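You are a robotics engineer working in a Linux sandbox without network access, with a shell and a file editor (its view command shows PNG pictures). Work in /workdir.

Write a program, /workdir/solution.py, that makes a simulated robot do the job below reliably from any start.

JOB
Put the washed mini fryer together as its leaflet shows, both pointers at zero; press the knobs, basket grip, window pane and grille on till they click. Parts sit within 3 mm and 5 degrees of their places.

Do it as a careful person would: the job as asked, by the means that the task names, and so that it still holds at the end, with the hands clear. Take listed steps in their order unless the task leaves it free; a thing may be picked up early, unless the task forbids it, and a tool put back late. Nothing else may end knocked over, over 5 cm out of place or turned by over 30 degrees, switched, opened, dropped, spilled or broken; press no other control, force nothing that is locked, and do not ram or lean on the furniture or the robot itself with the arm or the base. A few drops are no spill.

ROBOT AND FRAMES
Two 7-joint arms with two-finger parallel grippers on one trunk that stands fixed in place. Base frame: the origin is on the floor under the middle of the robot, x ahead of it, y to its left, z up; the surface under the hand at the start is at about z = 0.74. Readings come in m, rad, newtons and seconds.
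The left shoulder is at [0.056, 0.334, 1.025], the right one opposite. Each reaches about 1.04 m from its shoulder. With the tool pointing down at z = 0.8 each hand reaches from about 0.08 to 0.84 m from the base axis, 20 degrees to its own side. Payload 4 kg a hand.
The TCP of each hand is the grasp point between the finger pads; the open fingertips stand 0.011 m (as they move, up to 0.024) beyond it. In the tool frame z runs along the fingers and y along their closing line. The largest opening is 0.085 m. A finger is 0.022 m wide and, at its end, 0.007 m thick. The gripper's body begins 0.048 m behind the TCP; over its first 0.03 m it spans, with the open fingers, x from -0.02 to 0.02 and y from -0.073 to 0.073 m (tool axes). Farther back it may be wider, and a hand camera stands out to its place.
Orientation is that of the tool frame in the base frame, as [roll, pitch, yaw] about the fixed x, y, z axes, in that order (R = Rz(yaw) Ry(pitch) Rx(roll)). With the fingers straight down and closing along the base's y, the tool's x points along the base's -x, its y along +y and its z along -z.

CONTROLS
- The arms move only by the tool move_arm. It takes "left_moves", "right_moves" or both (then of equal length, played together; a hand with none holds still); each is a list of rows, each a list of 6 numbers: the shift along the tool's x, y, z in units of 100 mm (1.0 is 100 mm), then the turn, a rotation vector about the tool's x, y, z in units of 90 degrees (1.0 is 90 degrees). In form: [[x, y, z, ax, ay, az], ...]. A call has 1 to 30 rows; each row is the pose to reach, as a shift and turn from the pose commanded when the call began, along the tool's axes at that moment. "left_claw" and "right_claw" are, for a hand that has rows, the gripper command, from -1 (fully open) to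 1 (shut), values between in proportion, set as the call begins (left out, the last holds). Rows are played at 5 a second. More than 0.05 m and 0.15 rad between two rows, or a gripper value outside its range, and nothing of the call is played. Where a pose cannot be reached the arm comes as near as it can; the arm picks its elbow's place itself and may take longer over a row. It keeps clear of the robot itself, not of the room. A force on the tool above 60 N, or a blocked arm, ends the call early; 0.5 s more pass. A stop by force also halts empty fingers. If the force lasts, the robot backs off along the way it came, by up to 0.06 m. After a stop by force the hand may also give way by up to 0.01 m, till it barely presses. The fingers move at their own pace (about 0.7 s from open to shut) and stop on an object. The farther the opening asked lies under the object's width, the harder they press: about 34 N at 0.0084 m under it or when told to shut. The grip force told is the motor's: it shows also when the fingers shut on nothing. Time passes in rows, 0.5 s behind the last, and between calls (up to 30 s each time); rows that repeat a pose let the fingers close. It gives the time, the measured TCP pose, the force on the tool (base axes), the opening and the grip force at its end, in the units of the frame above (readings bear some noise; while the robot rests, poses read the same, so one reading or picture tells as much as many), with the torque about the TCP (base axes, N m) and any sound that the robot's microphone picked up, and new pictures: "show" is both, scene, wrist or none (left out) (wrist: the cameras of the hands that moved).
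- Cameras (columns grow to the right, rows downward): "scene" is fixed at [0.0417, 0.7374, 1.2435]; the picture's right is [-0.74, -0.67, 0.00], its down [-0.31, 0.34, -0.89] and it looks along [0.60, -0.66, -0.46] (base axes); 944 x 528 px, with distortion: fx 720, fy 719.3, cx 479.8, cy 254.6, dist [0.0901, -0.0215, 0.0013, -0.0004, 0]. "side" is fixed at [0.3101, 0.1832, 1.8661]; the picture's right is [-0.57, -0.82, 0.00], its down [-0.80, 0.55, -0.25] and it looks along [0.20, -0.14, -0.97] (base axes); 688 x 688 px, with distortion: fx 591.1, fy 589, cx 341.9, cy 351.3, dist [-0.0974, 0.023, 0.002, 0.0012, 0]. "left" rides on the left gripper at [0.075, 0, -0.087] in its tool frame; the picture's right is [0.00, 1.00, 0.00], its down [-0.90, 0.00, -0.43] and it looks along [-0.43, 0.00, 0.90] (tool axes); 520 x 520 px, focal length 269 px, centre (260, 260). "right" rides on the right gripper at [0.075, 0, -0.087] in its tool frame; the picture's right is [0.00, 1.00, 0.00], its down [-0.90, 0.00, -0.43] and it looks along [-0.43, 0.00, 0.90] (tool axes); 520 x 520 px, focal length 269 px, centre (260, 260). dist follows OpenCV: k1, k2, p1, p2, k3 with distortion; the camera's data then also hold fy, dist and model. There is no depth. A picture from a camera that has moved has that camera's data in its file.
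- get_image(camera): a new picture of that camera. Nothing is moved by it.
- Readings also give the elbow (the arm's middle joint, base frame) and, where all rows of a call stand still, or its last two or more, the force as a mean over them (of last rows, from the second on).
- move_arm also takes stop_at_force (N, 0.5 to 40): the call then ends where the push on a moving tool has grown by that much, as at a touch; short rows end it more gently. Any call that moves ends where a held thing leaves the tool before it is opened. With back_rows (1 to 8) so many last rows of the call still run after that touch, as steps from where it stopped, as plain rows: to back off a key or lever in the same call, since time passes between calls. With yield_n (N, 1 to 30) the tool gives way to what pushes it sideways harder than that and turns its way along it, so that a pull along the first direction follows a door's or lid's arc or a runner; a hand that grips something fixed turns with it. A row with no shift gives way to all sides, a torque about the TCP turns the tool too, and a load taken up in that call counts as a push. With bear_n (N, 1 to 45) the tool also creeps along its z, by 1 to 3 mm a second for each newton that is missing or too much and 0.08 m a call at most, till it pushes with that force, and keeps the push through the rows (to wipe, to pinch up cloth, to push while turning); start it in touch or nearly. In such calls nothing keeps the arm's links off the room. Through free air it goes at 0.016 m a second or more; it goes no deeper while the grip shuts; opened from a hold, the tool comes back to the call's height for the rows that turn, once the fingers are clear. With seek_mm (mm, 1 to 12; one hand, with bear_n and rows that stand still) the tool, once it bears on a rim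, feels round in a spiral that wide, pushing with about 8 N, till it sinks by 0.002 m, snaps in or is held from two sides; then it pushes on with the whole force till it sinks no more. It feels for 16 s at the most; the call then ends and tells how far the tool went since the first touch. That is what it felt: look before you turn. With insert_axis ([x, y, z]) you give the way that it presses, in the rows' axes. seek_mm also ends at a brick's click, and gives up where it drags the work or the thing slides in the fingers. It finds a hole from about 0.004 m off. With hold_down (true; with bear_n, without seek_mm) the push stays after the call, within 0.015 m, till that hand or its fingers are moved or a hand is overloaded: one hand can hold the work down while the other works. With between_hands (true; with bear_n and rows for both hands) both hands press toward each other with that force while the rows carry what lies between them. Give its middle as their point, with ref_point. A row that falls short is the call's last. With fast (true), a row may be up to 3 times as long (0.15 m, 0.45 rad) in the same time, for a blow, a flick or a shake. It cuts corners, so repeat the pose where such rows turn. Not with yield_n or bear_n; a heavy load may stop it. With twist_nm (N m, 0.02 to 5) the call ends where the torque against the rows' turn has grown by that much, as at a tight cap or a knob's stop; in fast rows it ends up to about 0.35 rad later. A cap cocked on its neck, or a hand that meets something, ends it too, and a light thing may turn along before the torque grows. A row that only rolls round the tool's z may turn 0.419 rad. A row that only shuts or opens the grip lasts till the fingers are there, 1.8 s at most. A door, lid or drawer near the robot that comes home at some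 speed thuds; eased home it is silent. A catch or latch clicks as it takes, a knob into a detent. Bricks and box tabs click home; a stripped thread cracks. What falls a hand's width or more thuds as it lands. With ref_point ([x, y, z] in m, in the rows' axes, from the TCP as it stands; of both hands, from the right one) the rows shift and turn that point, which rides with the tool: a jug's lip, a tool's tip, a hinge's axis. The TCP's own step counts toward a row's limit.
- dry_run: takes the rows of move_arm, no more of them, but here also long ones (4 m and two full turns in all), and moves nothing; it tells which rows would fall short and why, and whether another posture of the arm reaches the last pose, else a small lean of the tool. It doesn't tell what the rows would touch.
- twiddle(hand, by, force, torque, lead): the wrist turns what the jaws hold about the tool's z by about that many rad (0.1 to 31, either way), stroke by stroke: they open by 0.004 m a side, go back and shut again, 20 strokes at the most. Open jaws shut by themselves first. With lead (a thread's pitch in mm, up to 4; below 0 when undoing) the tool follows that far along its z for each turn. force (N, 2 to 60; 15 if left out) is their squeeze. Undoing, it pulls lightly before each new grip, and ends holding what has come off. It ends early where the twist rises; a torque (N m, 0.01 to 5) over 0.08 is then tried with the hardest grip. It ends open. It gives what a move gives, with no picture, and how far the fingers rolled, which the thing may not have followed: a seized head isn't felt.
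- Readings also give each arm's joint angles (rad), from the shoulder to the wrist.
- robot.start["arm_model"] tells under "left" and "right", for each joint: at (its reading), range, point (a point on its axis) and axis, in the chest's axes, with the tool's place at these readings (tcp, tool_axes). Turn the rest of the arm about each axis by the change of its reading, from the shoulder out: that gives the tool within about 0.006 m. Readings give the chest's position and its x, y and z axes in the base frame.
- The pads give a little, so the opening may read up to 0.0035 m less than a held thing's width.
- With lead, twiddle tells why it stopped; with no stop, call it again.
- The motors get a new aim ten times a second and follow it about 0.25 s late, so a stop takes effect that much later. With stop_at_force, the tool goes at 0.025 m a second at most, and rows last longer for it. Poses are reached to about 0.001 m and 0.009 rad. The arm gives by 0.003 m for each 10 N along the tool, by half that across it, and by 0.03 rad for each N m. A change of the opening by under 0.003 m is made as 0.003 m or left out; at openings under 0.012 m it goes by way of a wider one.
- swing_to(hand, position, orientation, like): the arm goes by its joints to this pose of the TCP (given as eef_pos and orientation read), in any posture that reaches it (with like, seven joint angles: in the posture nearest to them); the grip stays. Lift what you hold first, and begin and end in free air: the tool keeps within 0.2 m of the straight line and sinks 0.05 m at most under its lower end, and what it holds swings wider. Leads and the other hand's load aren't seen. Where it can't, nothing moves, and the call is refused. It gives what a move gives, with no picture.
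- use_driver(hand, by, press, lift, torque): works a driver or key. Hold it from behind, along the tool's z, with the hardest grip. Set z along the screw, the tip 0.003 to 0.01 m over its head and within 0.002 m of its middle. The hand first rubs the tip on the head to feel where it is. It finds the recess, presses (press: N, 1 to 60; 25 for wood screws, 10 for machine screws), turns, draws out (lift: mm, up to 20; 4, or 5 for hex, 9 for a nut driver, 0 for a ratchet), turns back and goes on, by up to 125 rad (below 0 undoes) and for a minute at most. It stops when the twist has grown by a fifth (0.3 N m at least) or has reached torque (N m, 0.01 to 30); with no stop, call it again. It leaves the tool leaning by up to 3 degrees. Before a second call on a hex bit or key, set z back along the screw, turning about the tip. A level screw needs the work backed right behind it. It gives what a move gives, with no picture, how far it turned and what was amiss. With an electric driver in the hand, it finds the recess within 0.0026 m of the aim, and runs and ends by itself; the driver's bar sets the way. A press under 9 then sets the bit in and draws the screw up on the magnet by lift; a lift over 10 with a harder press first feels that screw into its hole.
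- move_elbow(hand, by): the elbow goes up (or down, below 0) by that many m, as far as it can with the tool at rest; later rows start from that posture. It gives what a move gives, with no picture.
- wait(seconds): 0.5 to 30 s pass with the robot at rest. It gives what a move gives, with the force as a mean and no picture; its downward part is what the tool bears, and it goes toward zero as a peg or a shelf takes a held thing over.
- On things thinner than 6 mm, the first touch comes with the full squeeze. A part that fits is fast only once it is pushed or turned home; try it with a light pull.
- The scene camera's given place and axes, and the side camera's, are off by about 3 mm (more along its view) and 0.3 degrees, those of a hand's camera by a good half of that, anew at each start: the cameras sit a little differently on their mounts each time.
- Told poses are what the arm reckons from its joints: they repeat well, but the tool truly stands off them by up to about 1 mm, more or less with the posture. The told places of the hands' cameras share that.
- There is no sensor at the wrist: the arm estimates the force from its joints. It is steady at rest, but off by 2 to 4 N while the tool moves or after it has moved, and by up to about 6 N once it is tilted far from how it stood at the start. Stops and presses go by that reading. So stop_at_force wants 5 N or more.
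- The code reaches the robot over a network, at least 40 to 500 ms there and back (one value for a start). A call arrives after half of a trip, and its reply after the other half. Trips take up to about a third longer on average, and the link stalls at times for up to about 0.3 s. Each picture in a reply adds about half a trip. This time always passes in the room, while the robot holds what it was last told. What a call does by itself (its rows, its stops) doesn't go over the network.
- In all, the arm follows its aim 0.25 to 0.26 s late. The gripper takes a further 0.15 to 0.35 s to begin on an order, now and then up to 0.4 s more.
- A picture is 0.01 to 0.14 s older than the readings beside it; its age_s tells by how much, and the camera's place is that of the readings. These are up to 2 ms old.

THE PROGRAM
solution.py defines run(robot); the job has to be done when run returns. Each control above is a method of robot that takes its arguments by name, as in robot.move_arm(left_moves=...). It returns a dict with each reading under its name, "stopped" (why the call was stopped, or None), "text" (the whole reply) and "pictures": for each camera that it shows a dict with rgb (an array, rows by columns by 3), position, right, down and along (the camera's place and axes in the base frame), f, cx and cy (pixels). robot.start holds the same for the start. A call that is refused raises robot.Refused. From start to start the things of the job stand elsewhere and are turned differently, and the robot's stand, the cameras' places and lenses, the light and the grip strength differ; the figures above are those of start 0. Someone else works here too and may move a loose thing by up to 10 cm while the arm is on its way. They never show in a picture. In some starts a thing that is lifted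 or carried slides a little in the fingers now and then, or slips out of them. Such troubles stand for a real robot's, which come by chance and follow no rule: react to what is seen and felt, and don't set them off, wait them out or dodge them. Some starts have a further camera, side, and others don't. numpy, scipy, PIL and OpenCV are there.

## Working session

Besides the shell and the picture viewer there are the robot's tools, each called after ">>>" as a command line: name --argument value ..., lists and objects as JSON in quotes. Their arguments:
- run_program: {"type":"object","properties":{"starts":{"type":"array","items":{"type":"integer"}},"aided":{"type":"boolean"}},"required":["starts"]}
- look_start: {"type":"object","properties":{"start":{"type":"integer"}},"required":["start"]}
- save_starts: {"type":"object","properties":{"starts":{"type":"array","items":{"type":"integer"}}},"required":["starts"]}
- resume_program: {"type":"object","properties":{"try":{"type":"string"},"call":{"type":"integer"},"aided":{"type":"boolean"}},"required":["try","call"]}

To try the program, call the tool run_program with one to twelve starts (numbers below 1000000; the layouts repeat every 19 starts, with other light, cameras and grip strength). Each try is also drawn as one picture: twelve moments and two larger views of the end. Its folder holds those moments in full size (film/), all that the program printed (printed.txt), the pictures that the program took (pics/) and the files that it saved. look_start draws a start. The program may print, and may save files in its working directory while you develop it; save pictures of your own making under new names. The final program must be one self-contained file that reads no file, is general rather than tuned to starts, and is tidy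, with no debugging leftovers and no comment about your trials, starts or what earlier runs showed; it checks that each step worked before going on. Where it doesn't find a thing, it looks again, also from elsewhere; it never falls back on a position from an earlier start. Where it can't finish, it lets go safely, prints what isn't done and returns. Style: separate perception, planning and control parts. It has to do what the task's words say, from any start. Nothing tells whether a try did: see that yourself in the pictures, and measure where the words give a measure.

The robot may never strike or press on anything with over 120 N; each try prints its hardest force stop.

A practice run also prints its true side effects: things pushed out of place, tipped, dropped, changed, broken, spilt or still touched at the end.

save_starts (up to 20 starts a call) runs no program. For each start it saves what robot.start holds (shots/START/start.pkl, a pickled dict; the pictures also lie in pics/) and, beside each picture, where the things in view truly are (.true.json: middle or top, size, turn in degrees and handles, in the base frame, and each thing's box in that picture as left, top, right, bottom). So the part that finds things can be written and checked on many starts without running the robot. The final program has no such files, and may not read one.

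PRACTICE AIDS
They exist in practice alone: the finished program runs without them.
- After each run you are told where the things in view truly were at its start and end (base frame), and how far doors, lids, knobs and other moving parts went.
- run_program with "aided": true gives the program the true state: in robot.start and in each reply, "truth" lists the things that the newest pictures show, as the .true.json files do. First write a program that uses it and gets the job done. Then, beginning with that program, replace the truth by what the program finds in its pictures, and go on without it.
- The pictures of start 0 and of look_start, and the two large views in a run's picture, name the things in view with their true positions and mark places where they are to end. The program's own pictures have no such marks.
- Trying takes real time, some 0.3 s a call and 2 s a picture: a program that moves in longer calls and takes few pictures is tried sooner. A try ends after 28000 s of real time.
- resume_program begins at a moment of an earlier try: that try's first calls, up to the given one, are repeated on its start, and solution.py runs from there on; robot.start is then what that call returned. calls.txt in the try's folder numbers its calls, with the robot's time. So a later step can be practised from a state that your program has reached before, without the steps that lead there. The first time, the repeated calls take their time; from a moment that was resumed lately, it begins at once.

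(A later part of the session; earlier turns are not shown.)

```bash
cd /workdir; cat src/00_geometry.py src/10_parts.py
```

```text
"""Put the mini fryer together, part by part, in the order of its leaflet.

The parts are found in the hand cameras' pictures by fitting models of their edges.  Each is
gripped, checked in the fingers, lowered onto its seat by touch, pressed where it has to click
and then looked at again.  Lengths are in metres, except in the tables of the parts, which are
in millimetres; angles are in degrees.
"""
from dataclasses import dataclass, field, replace
from itertools import product

import cv2
import numpy as np
from scipy import ndimage
from scipy.spatial.transform import Rotation

# ======================================================================================
# Geometry
# ======================================================================================

MM = 0.001
TABLE = 0.74
UP = np.array([0.0, 0.0, 1.0])
DOWN = np.diag([-1.0, 1.0, -1.0])       # fingers down, the camera on the robot's side


def turn(vector):
    """Rotation matrix of a rotation vector given in degrees."""
    return Rotation.from_rotvec(vector, degrees=True).as_matrix()


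def frame(position=(0, 0, 0), rotation=np.eye(3)):
    pose = np.eye(4)
    pose[:3, :3], pose[:3, 3] = rotation, position
    return pose


def level(x, y, z, yaw=0.0):
    return frame((x, y, z), turn(UP * yaw))


def inverse(pose):
    return frame(-pose[:3, :3].T @ pose[:3, 3], pose[:3, :3].T)


def carry(pose, points):
    return np.asarray(points) @ pose[:3, :3].T + pose[:3, 3]


def raised(pose, height):
    return frame(UP * height) @ pose


def swung(pose, point, vector):
    """The pose turned about a point by a rotation vector."""
    return frame(point, turn(vector)) @ frame(-point) @ pose


def yaw_of(pose):
    return np.degrees(np.arctan2(pose[1, 0], pose[0, 0]))


def tilt_of(pose):
    return np.degrees(np.arccos(np.clip(pose[2, 2], -1, 1)))


def wrapped(angle, period=360.0):
    return (angle + period / 2) % period - period / 2


def apart(first, second):
    """Distance and angle between two poses."""
    step = inverse(first) @ second
    return np.linalg.norm(step[:3, 3]), np.degrees(Rotation.from_matrix(step[:3, :3]).magnitude())


def between(first, second, share):
    step = inverse(first) @ second
    vector = Rotation.from_matrix(step[:3, :3]).as_rotvec(degrees=True)
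    return first @ frame(step[:3, 3] * share, turn(vector * share))


def tool_axes(spin, lean=(0.0, 0.0)):
    """Axes of a tool spun about the vertical, its fingers leaning out along the vector `lean`."""
    return turn((lean[1], -lean[0], 0.0)) @ turn(UP * spin) @ DOWN


def spin_and_lean(pose):
    """The reverse of tool_axes."""
    along = pose[:3, 2]
    out = np.linalg.norm(along[:2])
    lean = along[:2] / max(out, 1e-9) * np.degrees(np.arctan2(out, -along[2]))
    return yaw_of(turn((-lean[1], lean[0], 0.0)) @ pose[:3, :3] @ DOWN), lean


# ======================================================================================
# The gripper
# ======================================================================================

HANDS = ('left', 'right')
WIDEST = 0.085
FINGER_HALF_WIDTH = 0.011
FINGER_THICKNESS = 0.007
CAMERA_PLACE = np.array([0.075, 0.0, -0.0872])
CAMERA_AXES = turn((0, -25.5, 0)) @ np.array([[0.0, -1, 0], [1, 0, 0], [0, 0, 1]])


def finger_reach(gap):
    """How far the fingertips stand beyond the TCP; they swing forward as they shut."""
    return np.sqrt(0.0568 ** 2 - (0.03706 - (WIDEST - gap) / 2) ** 2) - 0.03203


def finger_points(gap):
    """Points on the slim ends of the fingers, in the tool's frame."""
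    return np.array([(x, side * (gap / 2 + out), finger_reach(gap) - back)
                     for x in (-FINGER_HALF_WIDTH, 0, FINGER_HALF_WIDTH) for side in (-1, 1)
                     for out in (0, FINGER_THICKNESS) for back in (0, 0.012, 0.024)])


def body_points(gap):
    """Points on the knuckles, the palm, the camera and the wrist, in the tool's frame."""
    tip, half = finger_reach(gap), gap / 2
    knuckles = [(x, side * y, z) for x in (-0.014, 0.014) for side in (-1, 1) for y, z in (
        (half + 0.016, tip - 0.038), (half + 0.031, tip - 0.050), (0.061 + half / 5, -0.064), (0.068, -0.088))]
    palm = list(product((-0.02, 0.02), (-0.02, 0.02), (-0.05,)))
    fittings = list(product((-0.07, 0.06, 0.10), (-0.025, 0, 0.025), (-0.08, -0.125)))
    wrist = [(radius * np.cos(a), radius * np.sin(a), z) for a in np.radians(range(0, 360, 45))
             for radius, z in ((0.04, -0.08), (0.045, -0.12), (0.05, -0.17), (0.05, -0.24), (0.05, -0.33))]
    return np.array(knuckles + palm + fittings + wrist + [(0.10, 0, -0.16)])


def hand_points(gap):
    return np.vstack([finger_points(gap), body_points(gap)])


# ======================================================================================
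# The parts
# ======================================================================================
# A part's frame lies in the middle of its underside and is turned as in the finished fryer,
# whose basket grip points along -x.

@dataclass(frozen=True)
class Grasp:
    tools: tuple            # the tool's pose in the part's frame; two of them for both hands
    width: float
    opening: float
    cost: float
    seats: bool             # the fingers leave room to set the part onto its seat


def pinches(places, width, opening, spins, rolls=(0,), slants=(0,), cost=0.0, seats=True):
    """Grasps whose fingertips come down to `places`, rolled about and slanted along their closing line."""
    grasps = []
    for spin, roll, slant in product(spins, sorted({s * r for r in rolls for s in (1, -1)}),
                                     sorted({s * r for r in slants for s in (1, -1)})):
        axes = tool_axes(spin) @ turn((slant, roll, 0))
        back = UP * FINGER_HALF_WIDTH * abs(np.sin(np.radians(roll))) - axes[:, 2] * finger_reach(width * MM)
        tools = tuple(frame(np.array(place) * MM + back, axes) for place in places)
        grasps.append(Grasp(tools, width * MM, opening * MM, cost + abs(roll) + 2 * abs(slant), seats))
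    return grasps


@dataclass(frozen=True)
class Kind:
    boxes: tuple            # (x, y, length, breadth, bottom, top) of the blocks that enclose it
    grasps: tuple = ()
    period: float = 360.0   # it looks and fits the same after this turn
    entry: float = 0.0      # the height over its seat from which it has to come straight down
    slack: float = 2.5      # held this near to its seat's height, it is in
    press: tuple = ()       # (x, y, z, opening) for the fingertips, if it has to click
    perch: float = 0.0      # it may lie on a rack of about this height
    peek: tuple = (0, 0)    # held this far aside, it doesn't hide its seat from the camera

    @property
    def height(self):
        return max(box[5] for box in self.boxes) * MM

    @property
    def corners(self):
        return np.array([(x + a * length / 2, y + b * breadth / 2, z) for x, y, length, breadth, *ends in self.boxes
                         for a in (-1, 1) for b in (-1, 1) for z in ends]) * MM

    @property
    def middle(self):
        return (self.corners.min(axis=0) + self.corners.max(axis=0)) / 2

    def resting(self, tilt=(0, 0, 0)):
        """The pose in which it lies on the origin when it is tipped by a rotation vector."""
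        rotation = turn(tilt)
        return frame(-np.append(rotation[:2] @ self.middle, (self.corners @ rotation[2]).min()), rotation)

    @property
    def underside(self):
        """Points all over the bottoms of the blocks."""
        return np.array([(x + a, y + b, bottom) for x, y, length, breadth, bottom, _ in self.boxes
                         for a in np.linspace(-length / 2, length / 2, 2 + int(length) // 30)
                         for b in np.linspace(-breadth / 2, breadth / 2, 2 + int(breadth) // 30)]) * MM


ACROSS_X, ACROSS_Y = (90, 270), (180, 0)
PAD = Kind(
    boxes=((0, 0, 38, 82, 0, 7),), period=180, entry=16, slack=4.5, perch=12,
    grasps=(*pinches([(0, 0, 1.2)], 38, 52, ACROSS_X, (0, 5), (0, 3, 6)),
            *pinches([(0, 0, 2.6)], 38, 52, ACROSS_X, (0, 5), (3,), cost=4),
            *pinches([(0, 0, -2.5)], 82, 85, ACROSS_Y, (10, 15, 20, 25, 30), seats=False),
            *pinches([(0, 0, 0.8)], 82, 85, ACROSS_Y, (0, 5, 10, 15, 20, 25), cost=30, seats=False)))
KINDS = {
    'leaflet': Kind(boxes=tuple((7 * i, 0, 193 - 14 * i, 420, 0, 28 + 24 * i) for i in range(11))),
    'housing': Kind(boxes=((0, 0, 180, 150, 0, 120), (0, 0, 90, 178, 80, 108), (116, 0, 56, 88, 0, 75),
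                           (-108, 0, 36, 38, 90, 127))),
    'pan': Kind(
        boxes=((0, 0, 188, 158, 0, 92),), period=180, entry=96, slack=14,
        grasps=(*pinches([(0, 73.5, 71), (0, -73.5, 71)], 11, 30, ACROSS_Y, (10, 15, 20, 25, 30, 35, 40)),
                *pinches([(0, 73.5, 77), (0, -73.5, 77)], 11, 26, ACROSS_Y, (10, 15, 20, 25, 30), cost=12))),
    'heater': Kind(
        boxes=((82, 0, 52, 112, 0, 128), (82, 0, 8, 64, 128, 137), (-26, 0, 164, 104, 0, 12),
               (32, 0, 50, 60, 0, 110)), entry=86, slack=3.5,
        grasps=pinches([(82, 0, 99)], 52, 75, ACROSS_X, (0, 10, 16, 22, 28, 34))),
    'knob': Kind(
        boxes=((0, 0, 27, 27, 0, 17),), entry=10, slack=3.5, press=(2, 0, 16, 0),
        grasps=(*pinches([(0, 0, 2.2)], 25.5, 42, ACROSS_Y, (0, 10, 16, 22, 28, 34)),
                *pinches([(0, 0, 2.2)], 25.5, 42, (160, 200, 140, 220, 125, 235, 55, 305), (0, 10, 16, 22, 28, 34), cost=6),
                *pinches([(0, 0, 4.5)], 25.5, 38, (125, 150, 180, 210, 235), (0, 12), (8,), seats=False))),
    'basket': Kind(
        boxes=((25, 0, 128, 114, 0, 59), (-64, 0, 50, 26, 50, 81), (-77.5, 0, 13, 12, 81, 93)), entry=76,
        grasps=pinches([(-77.5, 0, 82.7)], 13, 32, ACROSS_X, (0, 6, 12))),
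    'grip': Kind(
        boxes=((0, 0, 104, 23, 0, 18),), entry=13, slack=3.5, press=(40, 0, 18, 0), peek=(30, 35),
        grasps=pinches([(40, 0, 3)], 22, 42, ACROSS_Y, (0, 8, 14, 20, 26, 32))),
    'cover': Kind(
        boxes=((0, 0, 188, 158, 0, 22), (0, 0, 13, 80, 22, 54), (51.5, 0, 46, 90, 22, 37)), entry=30,
        grasps=pinches([(0, 0, 38)], 13, 32, ACROSS_X, (0, 8, 14, 20, 26))),
    'pane': Kind(
        boxes=((0, 0, 50, 100, 0, 13),), period=180, entry=8, press=(0, 0, 12.5, 33),
        grasps=pinches([(0, 0, 6)], 50, 66, ACROSS_X, (0, 6, 12), (0, 3))),
    'pale pad': PAD,
    'dark pad': PAD,
    'grille': Kind(
        boxes=((0, 0, 52, 96, 0, 11),), period=180, entry=11, slack=3.0, press=(0, 0, 11, 33),
        grasps=(*pinches([(0, 0, 2.5)], 52, 68, ACROSS_X, (0, 6, 12, 18)),
                *pinches([(0, 0, 4)], 52, 68, ACROSS_X, (0, 6, 12), (4,)))),
}


@dataclass(eq=False)
class Part:
    name: str
    kind_name: str
    host: 'Part' = None     # the part that it is fitted to
    place: tuple = (0, 0, 0)    # its seat in the host's frame
    pose: np.ndarray = None
    fitted: bool = False
    clicked: bool = False

    @property
    def kind(self):
        return KINDS[self.kind_name]

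    @property
    def seat(self):
        return self.host.pose @ frame(np.array(self.place) * MM)

    @property
    def on_fryer(self):
        return self.pose[2, 3] > TABLE + 0.025

    def distances(self, points):
        """How far each point lies outside its blocks; less than zero within them."""
        boxes, local = np.array(self.kind.boxes) * MM, carry(inverse(self.pose), points)[:, None]
        out = np.dstack([abs(local[..., :2] - boxes[:, :2]) - boxes[:, 2:4] / 2,
                         np.maximum(boxes[:, 4] - local[..., 2], local[..., 2] - boxes[:, 5])])
        return (np.linalg.norm(np.maximum(out, 0), axis=2) + np.minimum(out.max(axis=2), 0)).min(axis=1)

    def alike(self, pose):
        """The poses in which it looks and fits as in this one."""
        return [pose @ level(0, 0, 0, yaw) for yaw in np.arange(0, 360, self.kind.period)]

    def turned_like(self, pose, model):
        return min(self.alike(pose), key=lambda other: apart(other, model)[1])

    def seats(self):
        return self.alike(self.seat)

    def nearest_seat(self):
        return self.turned_like(self.seat, self.pose)


def fryer_parts():
    """The housing and what is fitted to it, in the order of the leaflet's steps."""
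    housing = Part('housing', 'housing', fitted=True)
    pan = Part('oil pan', 'pan', housing, (0, 0, 31))
    heater = Part('heating unit', 'heater', pan, (40.7, 0, 9))
    basket = Part('basket', 'basket', pan, (-37, 0, 18))
    cover = Part('cover', 'cover', pan, (0, 0, 85))
    return [housing, pan, heater,
            Part('temperature knob', 'knob', heater, (81.1, -28, 128)),
            Part('timer knob', 'knob', heater, (81.1, 28, 128)),
            basket,
            Part('basket grip', 'grip', basket, (-117.3, 0, 82)),
            cover,
            Part('window pane', 'pane', cover, (-48.2, 0, 18)),
            Part('grease filter pad', 'pale pad', cover, (51.5, 0, 22)),
            Part('charcoal filter pad', 'dark pad', cover, (51.5, 0, 29)),
            Part('grille', 'grille', cover, (51.5, 0, 28))]
```

```bash
cd /workdir; cat src/15_shapes.py src/16_models.py
```

```text
# ======================================================================================
# Perception: what the parts look like
# ======================================================================================

DARK, ANY, LIGHT = -1, 0, 1


@dataclass(frozen=True)
class Block:
    """An upright block with rounded corners; one without height is a mark on a face."""
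    x: float
    y: float
    length: float
    breadth: float
    radius: float
    bottom: float
    top: float
    tone: int = DARK        # how it stands out from what lies round it; None if it only blanks its part's edges
    flare: float = 0.0      # how much farther out its sides stand at the bottom
    wall: float = 0.0       # the width of its rim, if it is open at the top
    hole: int = None        # how the opening stands out from the rim, if it does
    crease: int = None      # how the top stands out from the sides, if it does
    taper: float = 0.0      # by what share its breadth grows from one end to the other

    def ring(self, z, out=0.0):
        """The corners of its outline, anticlockwise."""
        radius = max(self.radius + out, 0.01)
        reach = np.array([self.length, self.breadth]) / 2 + out - radius
        arc = np.linspace(0, 90, 2 + min(int(self.radius / 1.5), 5))
        x, y = np.transpose([reach * signs + radius * np.array([np.cos(a), np.sin(a)])
                             for quarter, signs in enumerate(((1, 1), (-1, 1), (-1, -1), (1, -1)))
                             for a in np.radians(90 * quarter + arc)])
        return np.column_stack([self.x + x, self.y + y * (1 + self.taper * x / self.length), np.full(len(x), z)]) * MM

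    def edges(self):
        """Start, end, the normals of the two faces that meet there and its tone as outline and as crease."""
        height = self.top - self.bottom
        top, bottom, inner = self.ring(self.top), self.ring(self.bottom, self.flare), self.ring(self.top, -self.wall)
        sides = np.cross(np.roll(top, -1, axis=0) - top, top - bottom if height else UP)
        sides /= np.maximum(np.linalg.norm(sides, axis=1, keepdims=True), 1e-12)
        real = np.flatnonzero(np.linalg.norm(sides, axis=1) > 0.5)
        for this, following in zip(real, np.roll(real, -1)):
            end = (this + 1) % len(top)
            yield top[this], top[end], UP, sides[this] * bool(height), self.tone, self.crease
            if height:
                yield bottom[this], bottom[end], sides[this], -UP, self.tone, None
                yield bottom[end], top[end], sides[this], sides[following], self.tone, None
            if self.hole is not None:
                yield inner[this], inner[end], UP, 0 * UP, self.hole, None

    def span(self, starts, eye, inset):
        """The shares of their way between which lines from `starts` to `eye` run inside it."""
        around = np.array([(np.cos(a), np.sin(a), 0) for a in np.radians(range(0, 360, 45))])
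        normals = np.vstack([around, UP, -UP])
        reach = np.array([self.length, self.breadth, 0]) / 2 - self.radius
        limits = np.append(abs(around) @ reach + self.radius + self.flare / 2 - inset,
                           (self.top - self.bottom + inset, 0)) * MM
        slopes = (eye - starts) @ normals.T
        shares = (limits - starts @ normals.T) / np.where(abs(slopes) < 1e-9, 1e-9, slopes)
        return (np.where(slopes <= -1e-9, shares, 0).max(axis=1), np.where(slopes > -1e-9, shares, 1).min(axis=1))

    def hides(self, points, eye):
        """Which of the points, given in its part's frame, it hides from the eye."""
        origin = np.array([self.x, self.y, self.bottom]) * MM
        starts, eye = points - origin, eye - origin
        enter, leave = self.span(starts, eye, 0.0)
        hidden = (leave - enter) * np.linalg.norm(eye - starts, axis=1) > 1.5 * MM
        if self.wall:
            first, last = self.span(starts, eye, self.wall)
            hidden &= (first > enter + 0.002) | (last < leave - 0.002)
        return hidden


@dataclass(frozen=True)
class Stroke:
    """A line that is seen from the side `normal`, with a face of the given tone on its left."""
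    corners: tuple
    normal: tuple
    tone: int

    def edges(self):
        corners = np.array(self.corners) * MM
        for start, end in zip(corners, corners[1:]):
            yield start, end, np.array(self.normal), 0 * UP, self.tone, None


class Shape:
    """A thing's blocks and points along their edges, of which the share `sure` shows in any light."""

    def __init__(self, *pieces, spacing, sure=0.8):
        self.sure = sure
        self.solids = {index: piece for index, piece in enumerate(pieces)
                       if isinstance(piece, Block) and piece.top > piece.bottom}
        rows = []
        for owner, piece in enumerate(pieces):
            for start, end, first, second, tone, crease in piece.edges():
                length = np.linalg.norm(end - start) / MM
                count = 0 if tone is None else int(np.ceil(length / spacing - 0.02))
                rows += [(start + (step + 0.5) / count * (end - start), (end - start) / length / MM, first, second, tone,
                          crease is not None, crease or ANY, length / count / spacing, owner) for step in range(count)]
        (self.points, self.tangents, self.first, self.second, self.tones, self.creased, self.crease_tones,
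         self.weights, self.owners) = map(np.array, zip(*rows))
        self.radius = np.percentile(np.linalg.norm(self.points[:, :2], axis=1), 80)

    def facing(self, eye):
        """The edge points that show to an eye: their numbers, tangents (inside on the left) and tones."""
        sight = eye - self.points
        first, second = (np.einsum('ij,ij->i', normals, sight) > 0 for normals in (self.first, self.second))
        shown = np.flatnonzero((first != second) | first & self.creased)
        tones = np.where(first & second, self.crease_tones, self.tones)
        return shown, self.tangents[shown] * np.where(first[shown], 1, -1)[:, None], tones[shown]

    def hides(self, points, eye, owners=None):
        hidden = np.zeros(len(points), bool)
        for index, block in self.solids.items():
            if block.tone is not None or owners is not None:
                hidden |= block.hides(points, eye) & (owners != index)
        return hidden

    def hulls(self):
        return [np.vstack([block.ring(block.bottom, block.flare), block.ring(block.top)]) for block in self.solids.values()]


FINGER_PADS = Shape(*(
    Stroke([(x, side * y, z) for x, y, z in corners[::side]], np.multiply(normal, (1, side, 1)), tone)
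    for side in (1, -1) for corners, normal, tone in (
        (((11, 43.8, 5.4), (11, 43.8, -26.05), (11, 48.9, -26.05), (11, 48.9, -4.6)), (1, 0, 0), LIGHT),
        (((11, 48.9, 7.4), (11, 43, 7.4)), (1, 0, 0), DARK),
        (((6, 42.5, 11.4), (-7, 42.5, 11.4)), (0, -1, 0), DARK),
        (((-11, 42.5, 7.4), (-11, 42.5, -24)), (0, -1, 0), DARK))), spacing=1.5)


def mark(x, y, length, breadth, radius, z, tone):
    return Block(x, y, length, breadth, radius, z, z, tone)


SHAPES = {
    'leaflet': Shape(
        Stroke(((61, 210, 265), (-96.6, 210, 4.2), (-96.6, -210, 4.2), (61, -210, 265)), (-0.86, 0, 0.52), LIGHT), spacing=6),
    'housing': Shape(
        Block(-0.9, 0, 178.9, 149, 21.6, 10, 119.2, LIGHT, wall=2.8, hole=DARK), Block(-0.9, 0, 179.1, 151.4, 22, 0, 10),
        Block(122, 0, 43.8, 88.8, 6, 0, 72.8, wall=2), Block(94, 0, 12, 88, 0, 0, 73, None),
        Block(-107.7, 0, 34, 39.9, 0, 100, 118.2), *(Block(-0.9, side * 81.8, 78.5, 14, 3, 81.7, 95.7) for side in (-1, 1)),
        spacing=4, sure=0.65),
    'cover': Shape(
        Block(0, 0, 185.8, 156.1, 25.3, 4, 20, ANY, flare=-0.8, crease=LIGHT), mark(-48, 0, 37.5, 87.4, 4, 21.3, DARK),
        Block(0, 0, 13, 82.2, 2.5, 46.1, 51), Block(51.9, 0, 45.4, 89.5, 0, 21.7, 36.2, wall=3),
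        *(Block(51.9 + side * 23, 0, 8, 26, 0, 21, 39, None) for side in (-1, 1)), spacing=3, sure=0.73),
    'pan': Shape(
        Block(0, 0, 187.2, 157.3, 25.9, 89.7, 91.7, wall=9.9, hole=DARK), Block(0, 0, 168.6, 138.8, 16, 0, 89.7, flare=2.9, wall=2),
        spacing=4, sure=0.66),
    'heater': Shape(
        Block(81.1, 0, 51.7, 111.9, 8.7, 90.5, 125.5), mark(81.1, 0, 46.5, 106.7, 0, 127.1, LIGHT),
        mark(97.2, 0, 6.4, 6.4, 3.2, 127.1, DARK), *(mark(x, 0, 10.2, 108.4, 0, 8, LIGHT) for x in (-88.5, -23.2)),
        *(mark(-56, y, 54, 3.1, 0, 2, LIGHT) for y in (-50.2, -18.1, 18.1, 50.2)), spacing=3, sure=0.73),
    'basket': Shape(
        mark(24.6, 0, 125.5, 111.5, 14.9, 56, LIGHT), mark(24.6, 0, 122.3, 108.3, 13.3, 56, DARK),
        Block(-77.7, 0, 22.8, 27.1, 0, 71, 81.6, ANY, crease=ANY), Block(-77.6, 0, 12.4, 11.6, 0, 81.6, 92.1, ANY, crease=ANY),
        *(mark(-53, side * 9.9, 26, 1.75, 0, 78.1, LIGHT) for side in (-1, 1)), spacing=3, sure=0.76),
    'pane': Shape(Block(0, 0, 49.75, 99.8, 11.4, 4.9, 11, wall=8.9, hole=LIGHT), spacing=2),
    'grille': Shape(
        Block(0, 0, 49.5, 94.6, 2, 0, 10.2, ANY, crease=LIGHT),
        *(mark(7.74 * row, side * (16.7 - 6.7 * (row % 2) + 13.4 * slot), 3.6, 9.9, 1.4, 11.3, DARK)
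          for row in range(-2, 3) for side in (-1, 1) for slot in range(2 + row % 2)), spacing=2.5, sure=0.75),
    'grip': Shape(
        Block(39.5, 0, 24.7, 22.2, 6.7, 0.6, 16.9), Block(-6.5, 0, 89.5, 19.7, 9.3, 3.8, 16.4, taper=-0.3),
        Block(34, 0, 13, 19, 3, 3, 19, None), mark(13.5, 0, 15.7, 9.8, 0, 19.7, LIGHT), spacing=2),
    'dark pad': Shape(Block(0, 0, 37.6, 81.65, 1, 1.4, 6.3), spacing=2),
    'pale pad': Shape(Block(0, 0, 37.9, 81.75, 1, 1.2, 6.5, ANY, crease=LIGHT), spacing=2),
    'knob': Shape(
        Block(-0.2, 0, 24.1, 24.1, 12.05, 0.25, 15.5, flare=2), mark(-6.8, 0, 13.75, 2.7, 0, 17.3, LIGHT), spacing=1.2, sure=0.84),
}
SHADES = {'pale pad': (0.75, np.inf), 'dark pad': (0, 0.7)}
# The dark pad shows no edges against the dark ends of the cover's well.
WELL_ENDS = Shape(*(Block(51.9, side * 29, 47, 37, 0, 21, 45) for side in (-1, 1)), spacing=50)
```

```bash
cd /workdir; cat src/20_perception.py src/22_finding.py
```

```text
# ======================================================================================
# Perception: pictures
# ======================================================================================

TOLD_MOUNT = frame(CAMERA_PLACE, CAMERA_AXES)


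class Picture:
    """A hand camera's picture with its true place, its edges and what the hand hides in it."""

    def __init__(self, raw, mount, gap):
        axes = Rotation.from_matrix(np.column_stack([raw['right'], raw['down'], raw['along']])).as_matrix()
        self.tool = frame(raw['position'], axes) @ inverse(TOLD_MOUNT)
        self.camera = self.tool @ mount
        self.focal, self.centre = raw['f'], np.array([raw['cx'], raw['cy']]) - 0.5
        self.rgb = np.asarray(raw['rgb'], np.float32)
        red, green, blue = cv2.split(self.rgb)
        self.layers = cv2.merge([(red + green + blue) / 3, 0.7 * (red - 1.12 * blue)])     # lightness, woodiness
        self.masked, self.maps = np.zeros(red.shape, np.uint8), {}
        if gap is not None:
            self.mask(self.tool, finger_hulls(gap))

    @property
    def eye(self):
        return self.camera[:3, 3]

    def pixels(self, points):
        local = carry(inverse(self.camera), points)
        return local[..., :2] / np.maximum(local[..., 2:], 0.005) * self.focal + self.centre

    def mask(self, pose, hulls):
        for hull in hulls:
            outline = cv2.convexHull(np.round(self.pixels(carry(pose, hull))).astype(np.int32))
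            cv2.fillConvexPoly(self.masked, outline, 1)
            cv2.polylines(self.masked, [outline], True, 1, 4)
        self.maps.clear()

    def shows(self, pixels):
        inside = np.all((pixels > 4) & (pixels < np.array(self.masked.shape[::-1]) - 5), axis=-1)
        column, row = np.where(inside[..., None], pixels, 0).astype(int).T
        return inside & (self.masked[row, column] == 0).T

    def outward(self, points, tangents):
        """The pixels of edge points and the directions there that lead out of the thing."""
        pixels = self.pixels(points)
        along = self.pixels(points + 0.001 * tangents) - pixels
        return pixels, along[:, ::-1] * (-1, 1) / np.maximum(np.linalg.norm(along, axis=1, keepdims=True), 1e-9)

    def nearest_edges(self, pixels, normals, tones, reach):
        """For each pixel, how far along its normal a fitting edge lies, and how clear that is (0 to 1)."""
        steps = np.arange(-reach - 3, reach + 3.1, 0.5)
        profile = 0
        for aside in (-1.2, 0, 1.2):
            spots = (pixels + aside * normals[:, ::-1] * (-1, 1))[:, None] + steps[:, None] * normals[:, None]
            profile += cv2.remap(self.layers, spots.astype(np.float32), None, cv2.INTER_LINEAR, None, cv2.BORDER_REPLICATE) / 3
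        slopes = 2 * ndimage.gaussian_filter1d(profile, 1.3, axis=1, order=1, mode='nearest')
        strength = edge_strength(slopes[..., 0], slopes[..., 1], tones[:, None])
        before, here, after = strength[:, :-2], strength[:, 1:-1], strength[:, 2:]
        offsets = steps[1:-1] + 0.25 * (before - after) / np.minimum(before - 2 * here + after, -1e-6)
        contrast = here / (profile[:, 1:-1, 0] + 30)
        clear = (here > before) & (here >= after) & (abs(offsets) < reach + 0.5)
        clear = clear * contrast ** 2 / (contrast ** 2 + FAINT ** 2)
        best = np.argmax(clear * contrast ** 0.3 / (1 + (offsets / reach) ** 2), axis=1)
        chosen = np.arange(len(pixels)), best
        return np.where(clear[chosen] > 0, offsets[chosen], 0), clear[chosen]


FAINT = 0.035


def edge_strength(lighter, woodier, tones):
    """How much a change of lightness and colour, going outward, looks like the edge of a thing of that tone."""
    return np.hypot(np.where(tones == ANY, lighter, np.maximum(-tones * lighter, 0)), np.maximum(woodier, 0))


def finger_hulls(gap):
    """Point sets that enclose the palm and the links of the fingers, in the tool's frame."""
    tip, half = finger_reach(gap) / MM, gap / 2 / MM
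    links = ((20, ((0, -50), (25, -50), (45, -58), (45, -75), (0, -75))),
             (11, ((half, tip - 1), (half + 7, tip - 1), (half + 7, tip - 38), (half, tip - 38))),
             (7, ((half + 7, tip - 10), (half + 13, tip - 15), (half + 14, tip - 40), (half + 5, tip - 45))),
             (19, ((half + 3, tip - 42), (half + 10, tip - 38), (half + 16, tip - 43), (24, -70), (5, -70))),
             (10, ((half + 5, tip - 38), (half + 28, tip - 47), (68 + half / 5, -60), (60, -80))))
    return [np.array([(x, side * y, z) for x in (-depth, depth) for y, z in outline]) * MM
            for depth, outline in links for side in (-1, 1)]


# ======================================================================================
# Perception: fitting
# ======================================================================================

@dataclass
class Sighting:
    pose: np.ndarray
    support: float          # the share of the edges in view that were found
    seen: float             # the share of the edges that face the camera and are in view


def edges_in_view(shape, pose, picture, others):
    """The shape's edge points that nothing hides: places, tangents, tones and weights."""
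    eye = carry(inverse(pose), picture.eye)
    shown, tangents, tones = shape.facing(eye)
    clear = ~shape.hides(shape.points[shown], eye, shape.owners[shown])
    whole = shape.weights[shown][clear].sum()
    points = carry(pose, shape.points[shown])
    clear &= picture.shows(picture.pixels(points))
    for other, place in others:
        into = inverse(place)
        clear[clear] = ~other.hides(carry(into, points[clear]), carry(into, picture.eye))
    return shape.points[shown][clear], tangents[clear], tones[clear], shape.weights[shown][clear], whole


def refine(shape, pictures, pose, prior, spread, others=(), reaches=(5, 4, 3, 2, 2, 1.5, 1.5), pivot=None):
    """Fit a shape's edges to the pictures, starting from `pose`.

    `spread` tells how far it is likely to be from `prior`: in mm along and degrees about the axes
    of `pivot`, a frame that is the part's own unless it is given.
    """
    pivot = prior if pivot is None else pivot
    stiffness = 1 / (np.array(spread, float) * np.repeat((MM, np.pi / 180), 3)) ** 2
    for turn_number, reach in enumerate(reaches):
        if turn_number in (0, 3):
            views = [(picture, *edges_in_view(shape, pose, picture, others)) for picture in pictures]
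            views = [view for view in views if len(view[1]) > 3]
            if not views:
                return Sighting(pose, 0.0, 0.0)
        moved = inverse(pivot) @ pose @ inverse(prior) @ pivot
        drift = np.concatenate([moved[:3, 3], Rotation.from_matrix(moved[:3, :3]).as_rotvec()])
        matrix, pull, found = np.diag(stiffness), -stiffness * drift, 0.0
        for picture, points, tangents, tones, weights, _ in views:
            placed = carry(pose, points)
            pixels, normals = picture.outward(placed, tangents @ pose[:3, :3].T)
            offsets, clear = picture.nearest_edges(pixels, normals, tones, reach)
            local = carry(inverse(picture.camera), placed)
            slope = np.column_stack([normals, -np.sum(normals * local[:, :2], axis=1) / local[:, 2]])
            slope = (slope * picture.focal / local[:, 2:]) @ picture.camera[:3, :3].T @ pivot[:3, :3]
            rows = np.hstack([slope, np.cross(carry(inverse(pivot), placed) - drift[:3], slope)])
            trust = weights * clear / (1 + (offsets / (0.4 * reach)) ** 2)
            matrix += rows.T @ (rows * trust[:, None])
            pull += rows.T @ (offsets * trust)
            found += np.sum(weights * clear / (1 + offsets ** 4))
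        step = np.linalg.solve(matrix, pull)
        moved = frame(drift[:3] + step[:3], turn(np.degrees(step[3:])) @ turn(np.degrees(drift[3:])))
        pose = pivot @ moved @ inverse(pivot) @ prior
    in_view = [view[4].sum() for view in views]
    return Sighting(pose, found / sum(in_view), max(part / view[5] for part, view in zip(in_view, views)))


# ======================================================================================
# Perception: searching
# ======================================================================================

DIRECTIONS = 16
UNSEEN = 12             # what an edge that is out of sight counts for, in percent of a clear one


def edge_maps(picture, slack):
    """For each tone and outward direction, how well an edge fits within `slack` pixels of each pixel."""
    if not picture.maps:
        smooth = cv2.GaussianBlur(picture.layers, None, 0.8)
        across, down = (cv2.Sobel(smooth, -1, dx, 1 - dx, scale=1 / 8) / (smooth[..., :1] + 30) for dx in (1, 0))
        picture.maps[0] = np.zeros((3, DIRECTIONS, *picture.masked.shape), np.uint8)
        for direction in range(DIRECTIONS):
            cos, sin = (float(function(2 * np.pi * direction / DIRECTIONS)) for function in (np.cos, np.sin))
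            outward, sideways = cos * across + sin * down, cos * down - sin * across
            askew = 1.3 * np.hypot(sideways[..., 0], sideways[..., 1])
            for tone in (DARK, ANY, LIGHT):
                contrast = np.maximum(edge_strength(outward[..., 0], outward[..., 1], np.array(tone)) - askew, 0) ** 2
                picture.maps[0][tone, direction] = cv2.GaussianBlur(100 * contrast / (contrast + FAINT ** 2), None, 0.7)
    if slack not in picture.maps:
        disc = cv2.getStructuringElement(cv2.MORPH_ELLIPSE, (2 * slack + 1,) * 2)
        maps = np.array([[cv2.dilate(layer, disc) for layer in layers] for layers in picture.maps[0]], np.int8)
        maps -= (0.7 * maps[ANY].mean(axis=0) + UNSEEN).astype(np.int8)
        maps[..., picture.masked > 0] = maps[..., [0, -1], :] = maps[..., [0, -1]] = 0
        picture.maps[slack] = maps
    return picture.maps[slack]


def rate(shape, pictures, pose, shifts, slack, count=48):
    """How well the shape's edges fit at `pose`, moved by each of the `shifts`."""
    total = np.zeros(len(shifts))
    for picture in pictures:
        maps = edge_maps(picture, slack)
        shown, tangents, tones = shape.facing(carry(inverse(pose), picture.eye))
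        if len(shown):
            marks = np.cumsum(shape.weights[shown])
            chosen = np.searchsorted(marks, (np.arange(count) + 0.5) / count * marks[-1])
            points = carry(pose, shape.points[shown[chosen]])
            normals = picture.outward(points, tangents[chosen] @ pose[:3, :3].T)[1]
            directions = np.round(np.arctan2(normals[:, 1], normals[:, 0]) / 2 / np.pi * DIRECTIONS).astype(np.int32)
            local = (carry(inverse(picture.camera), points).T[:, :, None].astype(np.float32)
                     + np.ascontiguousarray((shifts @ picture.camera[:3, :3]).T[:, None], np.float32))
            scale = np.float32(picture.focal) / np.maximum(local[2], 0.005)
            columns, rows = (np.clip(local[axis] * scale + np.float32(picture.centre[axis] + 0.5), 0, size - 1).astype(np.int32)
                             for axis, size in enumerate(picture.masked.shape[::-1]))
            layer = (tones[chosen].astype(np.int32) % 3 * DIRECTIONS + directions % DIRECTIONS) * maps.shape[2]
            total += maps.take((rows + layer[:, None]) * maps.shape[3] + columns).sum(axis=0) / count / 100
    return total


def grid(*ranges):
    """All the shifts within (reach, step) in mm along each axis."""
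    return np.array(list(product(*(np.arange(-reach, reach + step / 2, step) for reach, step in ranges)))) * MM


def calibrate_mount(raw):
    """The camera's true pose on the tool, from where it sees the wide open fingers; None if it doesn't."""
    picture = Picture(raw, TOLD_MOUNT, None)
    shifts = grid((5, 0.5), (5, 0.5), (9, 1)) @ picture.camera[:3, :3].T
    guess = frame(shifts[rate(FINGER_PADS, [picture], picture.tool, shifts, 1, 64).argmax()]) @ picture.tool
    sighting = refine(FINGER_PADS, [picture], guess, picture.tool, (2, 2, 4, 0.1, 0.1, 0.1), pivot=picture.camera,
                      reaches=(2, 2, 1.5, 1.5))
    return inverse(sighting.pose) @ picture.camera if sighting.support > 0.65 else None


# ======================================================================================
# Perception: finding the parts
# ======================================================================================

BENCH = np.array([(0.36, -0.53), (0.96, 0.45)])     # the corners of the stretch of table that is searched
TILE = 0.2
# How far a part may be from a guess, in mm along and degrees about the base's axes:
STEADY = (3, 3, 0.3, 0.1, 0.1, 15)      # it has kept its height and its tilt
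LEVEL = (3, 3, 6, 0.1, 0.1, 15)         # it has kept its tilt
LOOSE = (3, 3, 5, 5, 5, 15)
GLIMPSE = 0.15          # with less than this share of its edges in view, nothing can be said about a part


def known(things, part):
    return [thing for thing in things if thing is not part and thing.pose is not None]


def occluders(part, things):
    others = [(SHAPES[thing.kind_name], thing.pose) for thing in known(things, part)]
    if part.kind_name == 'dark pad' and part.host.pose is not None:
        others.append((WELL_ENDS, part.host.pose))
    return others


def share_in_view(part, picture, things):
    *_, weights, whole = edges_in_view(SHAPES[part.kind_name], part.pose, picture, occluders(part, things))
    return weights.sum() / max(whole, 1)


def has_its_shade(part, pose, picture):
    """Whether a pad is as light or as dark as it should be, compared with what lies round it."""
    if part.kind_name not in SHADES:
        return True
    levels = []
    for across in ((-8, 0, 8), (-38, -33, 33, 38)):
        pixels = picture.pixels(carry(pose, np.array(list(product(across, range(-30, 31, 6), [7]))) * MM))
        columns, rows = pixels[picture.shows(pixels)].astype(int).T
        levels.append(np.median(picture.layers[rows, columns, 0]) if len(rows) else np.nan)
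    least, most = SHADES[part.kind_name]
    return least < levels[0] / levels[1] < most


def fit_part(part, pictures, things, guess, spread):
    pivot = frame(carry(guess, part.kind.middle))
    return refine(SHAPES[part.kind_name], pictures, guess, guess, spread, occluders(part, things), pivot=pivot)


def best_start(shape, pictures, poses, shifts):
    """Of all the poses, each moved by all the shifts, the one at which the shape's edges fit best."""
    scores = np.array([rate(shape, pictures, pose, shifts, 2, 96) for pose in poses])
    pose, shift = np.unravel_index(scores.argmax(), scores.shape)
    return frame(shifts[shift]) @ poses[pose]


def follow(part, pictures, things, guess, spread=STEADY):
    """Fit a part that lies within a centimetre of `guess`."""
    shape = SHAPES[part.kind_name]
    poses = [swung(guess, carry(guess, part.kind.middle), UP * np.degrees(0.002 * step / shape.radius)) for step in range(-3, 4)]
    start = best_start(shape, pictures, poses, grid((9, 1.5), (9, 1.5), (0, 1)))
    near, far = (fit_part(part, pictures, things, pose, spread) for pose in (guess, start))
    return far if far.support > near.support + 0.02 else near


def confirm(part, pictures, things, sighting, leniency=0.0):
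    """The sighting with the support that the pictures give it one by one; None if that isn't enough."""
    views = [fit_part(part, [picture], things, sighting.pose, STEADY) for picture in pictures]
    seen = np.array([view.seen for view in views])
    if seen.max() < GLIMPSE or not has_its_shade(part, sighting.pose, pictures[seen.argmax()]):
        return None
    support = np.average([view.support for view in views], weights=seen ** 2)
    clearest = views[int(np.argmax(seen * [view.support for view in views]))]
    return Sighting(clearest.pose, support, seen.sum()) if support > SHAPES[part.kind_name].sure - leniency else None


def measure(part, pictures, things):
    """Where exactly a part is, and whether it lies otherwise than was thought; None if it isn't there."""
    steady = follow(part, pictures, things, part.pose, LEVEL if part.kind.perch and not part.on_fryer else STEADY)
    loose = follow(part, pictures, things, steady.pose, LOOSE)
    changed = loose.support > steady.support + 0.07
    sighting = confirm(part, pictures, things, loose if changed else steady, leniency=0.08)
    return sighting and (sighting.pose, changed)


def gauge(part, picture):
    """Where a held part is, which may have slid down in the fingers or, held by one end, sagged."""
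    shape, guess = SHAPES[part.kind_name], part.pose
    pivot = frame(picture.tool[:3, 3], guess[:3, :3])
    lever = np.clip(carry(inverse(pivot) @ guess, part.kind.middle)[0] / 0.03, -1, 1)
    poses = [swung(guess, pivot[:3, 3], guess[:3, 1] * lever * angle) for angle in (0, 1.5, 3, 4.5, 6, 8)]
    start = best_start(shape, [picture], poses, grid((0, 1), (0, 1), (9, 1)) - UP * 0.007)
    spread = (0.7, 0.7, 6, 0.3, 0.3 + 3 * abs(lever), np.degrees(0.0005 / shape.radius))
    near, far = (refine(shape, [picture], pose, guess, spread, pivot=pivot) for pose in (guess, start))
    return far if far.support > near.support + 0.04 else near


def likely_poses(part, pictures, things, rests, area, heights):
    """The poses between the corners `area` at which the part's edges fit, the best first."""
    shape = SHAPES[part.kind_name]
    slack = 2 + int(np.searchsorted((0.02, 0.07), shape.radius))
    step = 2.2 * slack
    yaws = np.linspace(0, part.kind.period, int(part.kind.period / np.degrees(1.3 * step * MM / shape.radius)), endpoint=False)
    counts = np.ceil(np.ptp(area, axis=0) / TILE - 0.01).astype(int)
    size = np.ptp(area, axis=0) / counts
    found = [np.empty((0, 6))]
    for tile in np.ndindex(*counts):
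        middle = np.append(area[0] + (np.array(tile) + 0.5) * size, TABLE + np.mean(heights))
        plane = grid((size[0] / 2 / MM, step), (size[1] / 2 / MM, step), (0, 1))
        shifts = np.vstack([plane + UP * (height - np.mean(heights)) for height in heights])
        for thing in known(things, part):
            if not (thing.fitted and min(heights) > 0.02):
                shifts = shifts[thing.distances(middle + shifts + UP * 0.003) > 0.004]
        showing = [picture for picture in pictures if picture.shows(picture.pixels(middle + shifts)).any()]
        for (number, rest), yaw in product(enumerate(rests if showing else ()), yaws):
            scores = rate(shape, showing, level(*middle, yaw) @ rest, shifts, slack)
            good = scores > 0.1
            found.append(np.column_stack([scores[good], middle + shifts[good], np.tile((yaw, number), (good.sum(), 1))]))
    found = np.vstack(found)
    while len(found):
        _, x, y, z, yaw, number = found[found[:, 0].argmax()]
        yield level(x, y, z, yaw) @ rests[int(number)]
        found = found[(np.hypot(found[:, 1] - x, found[:, 2] - y) > 0.02) | (found[:, 5] != number)
                      | (abs(wrapped(found[:, 4] - yaw, part.kind.period)) > 3 * yaws[1])]


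def search(part, pictures, things, area, heights=None):
    """The pose of a part that stands upright somewhere between the corners `area`, or None."""
    heights = heights or sorted({0.0, part.kind.perch * MM})
    best = None
    for _, pose in zip(range(14), likely_poses(part, pictures, things, [part.kind.resting()], area, heights)):
        sighting = follow(part, pictures, things, pose, LEVEL if len(heights) > 1 else STEADY)
        sighting = confirm(part, pictures, things, sighting) if sighting.support > 0.35 else None
        if sighting and sighting.seen > 0.6 and (not best or sighting.support > best.support):
            best = sighting
            if best.support > SHAPES[part.kind_name].sure + 0.12:
                break
    return best and best.pose
```

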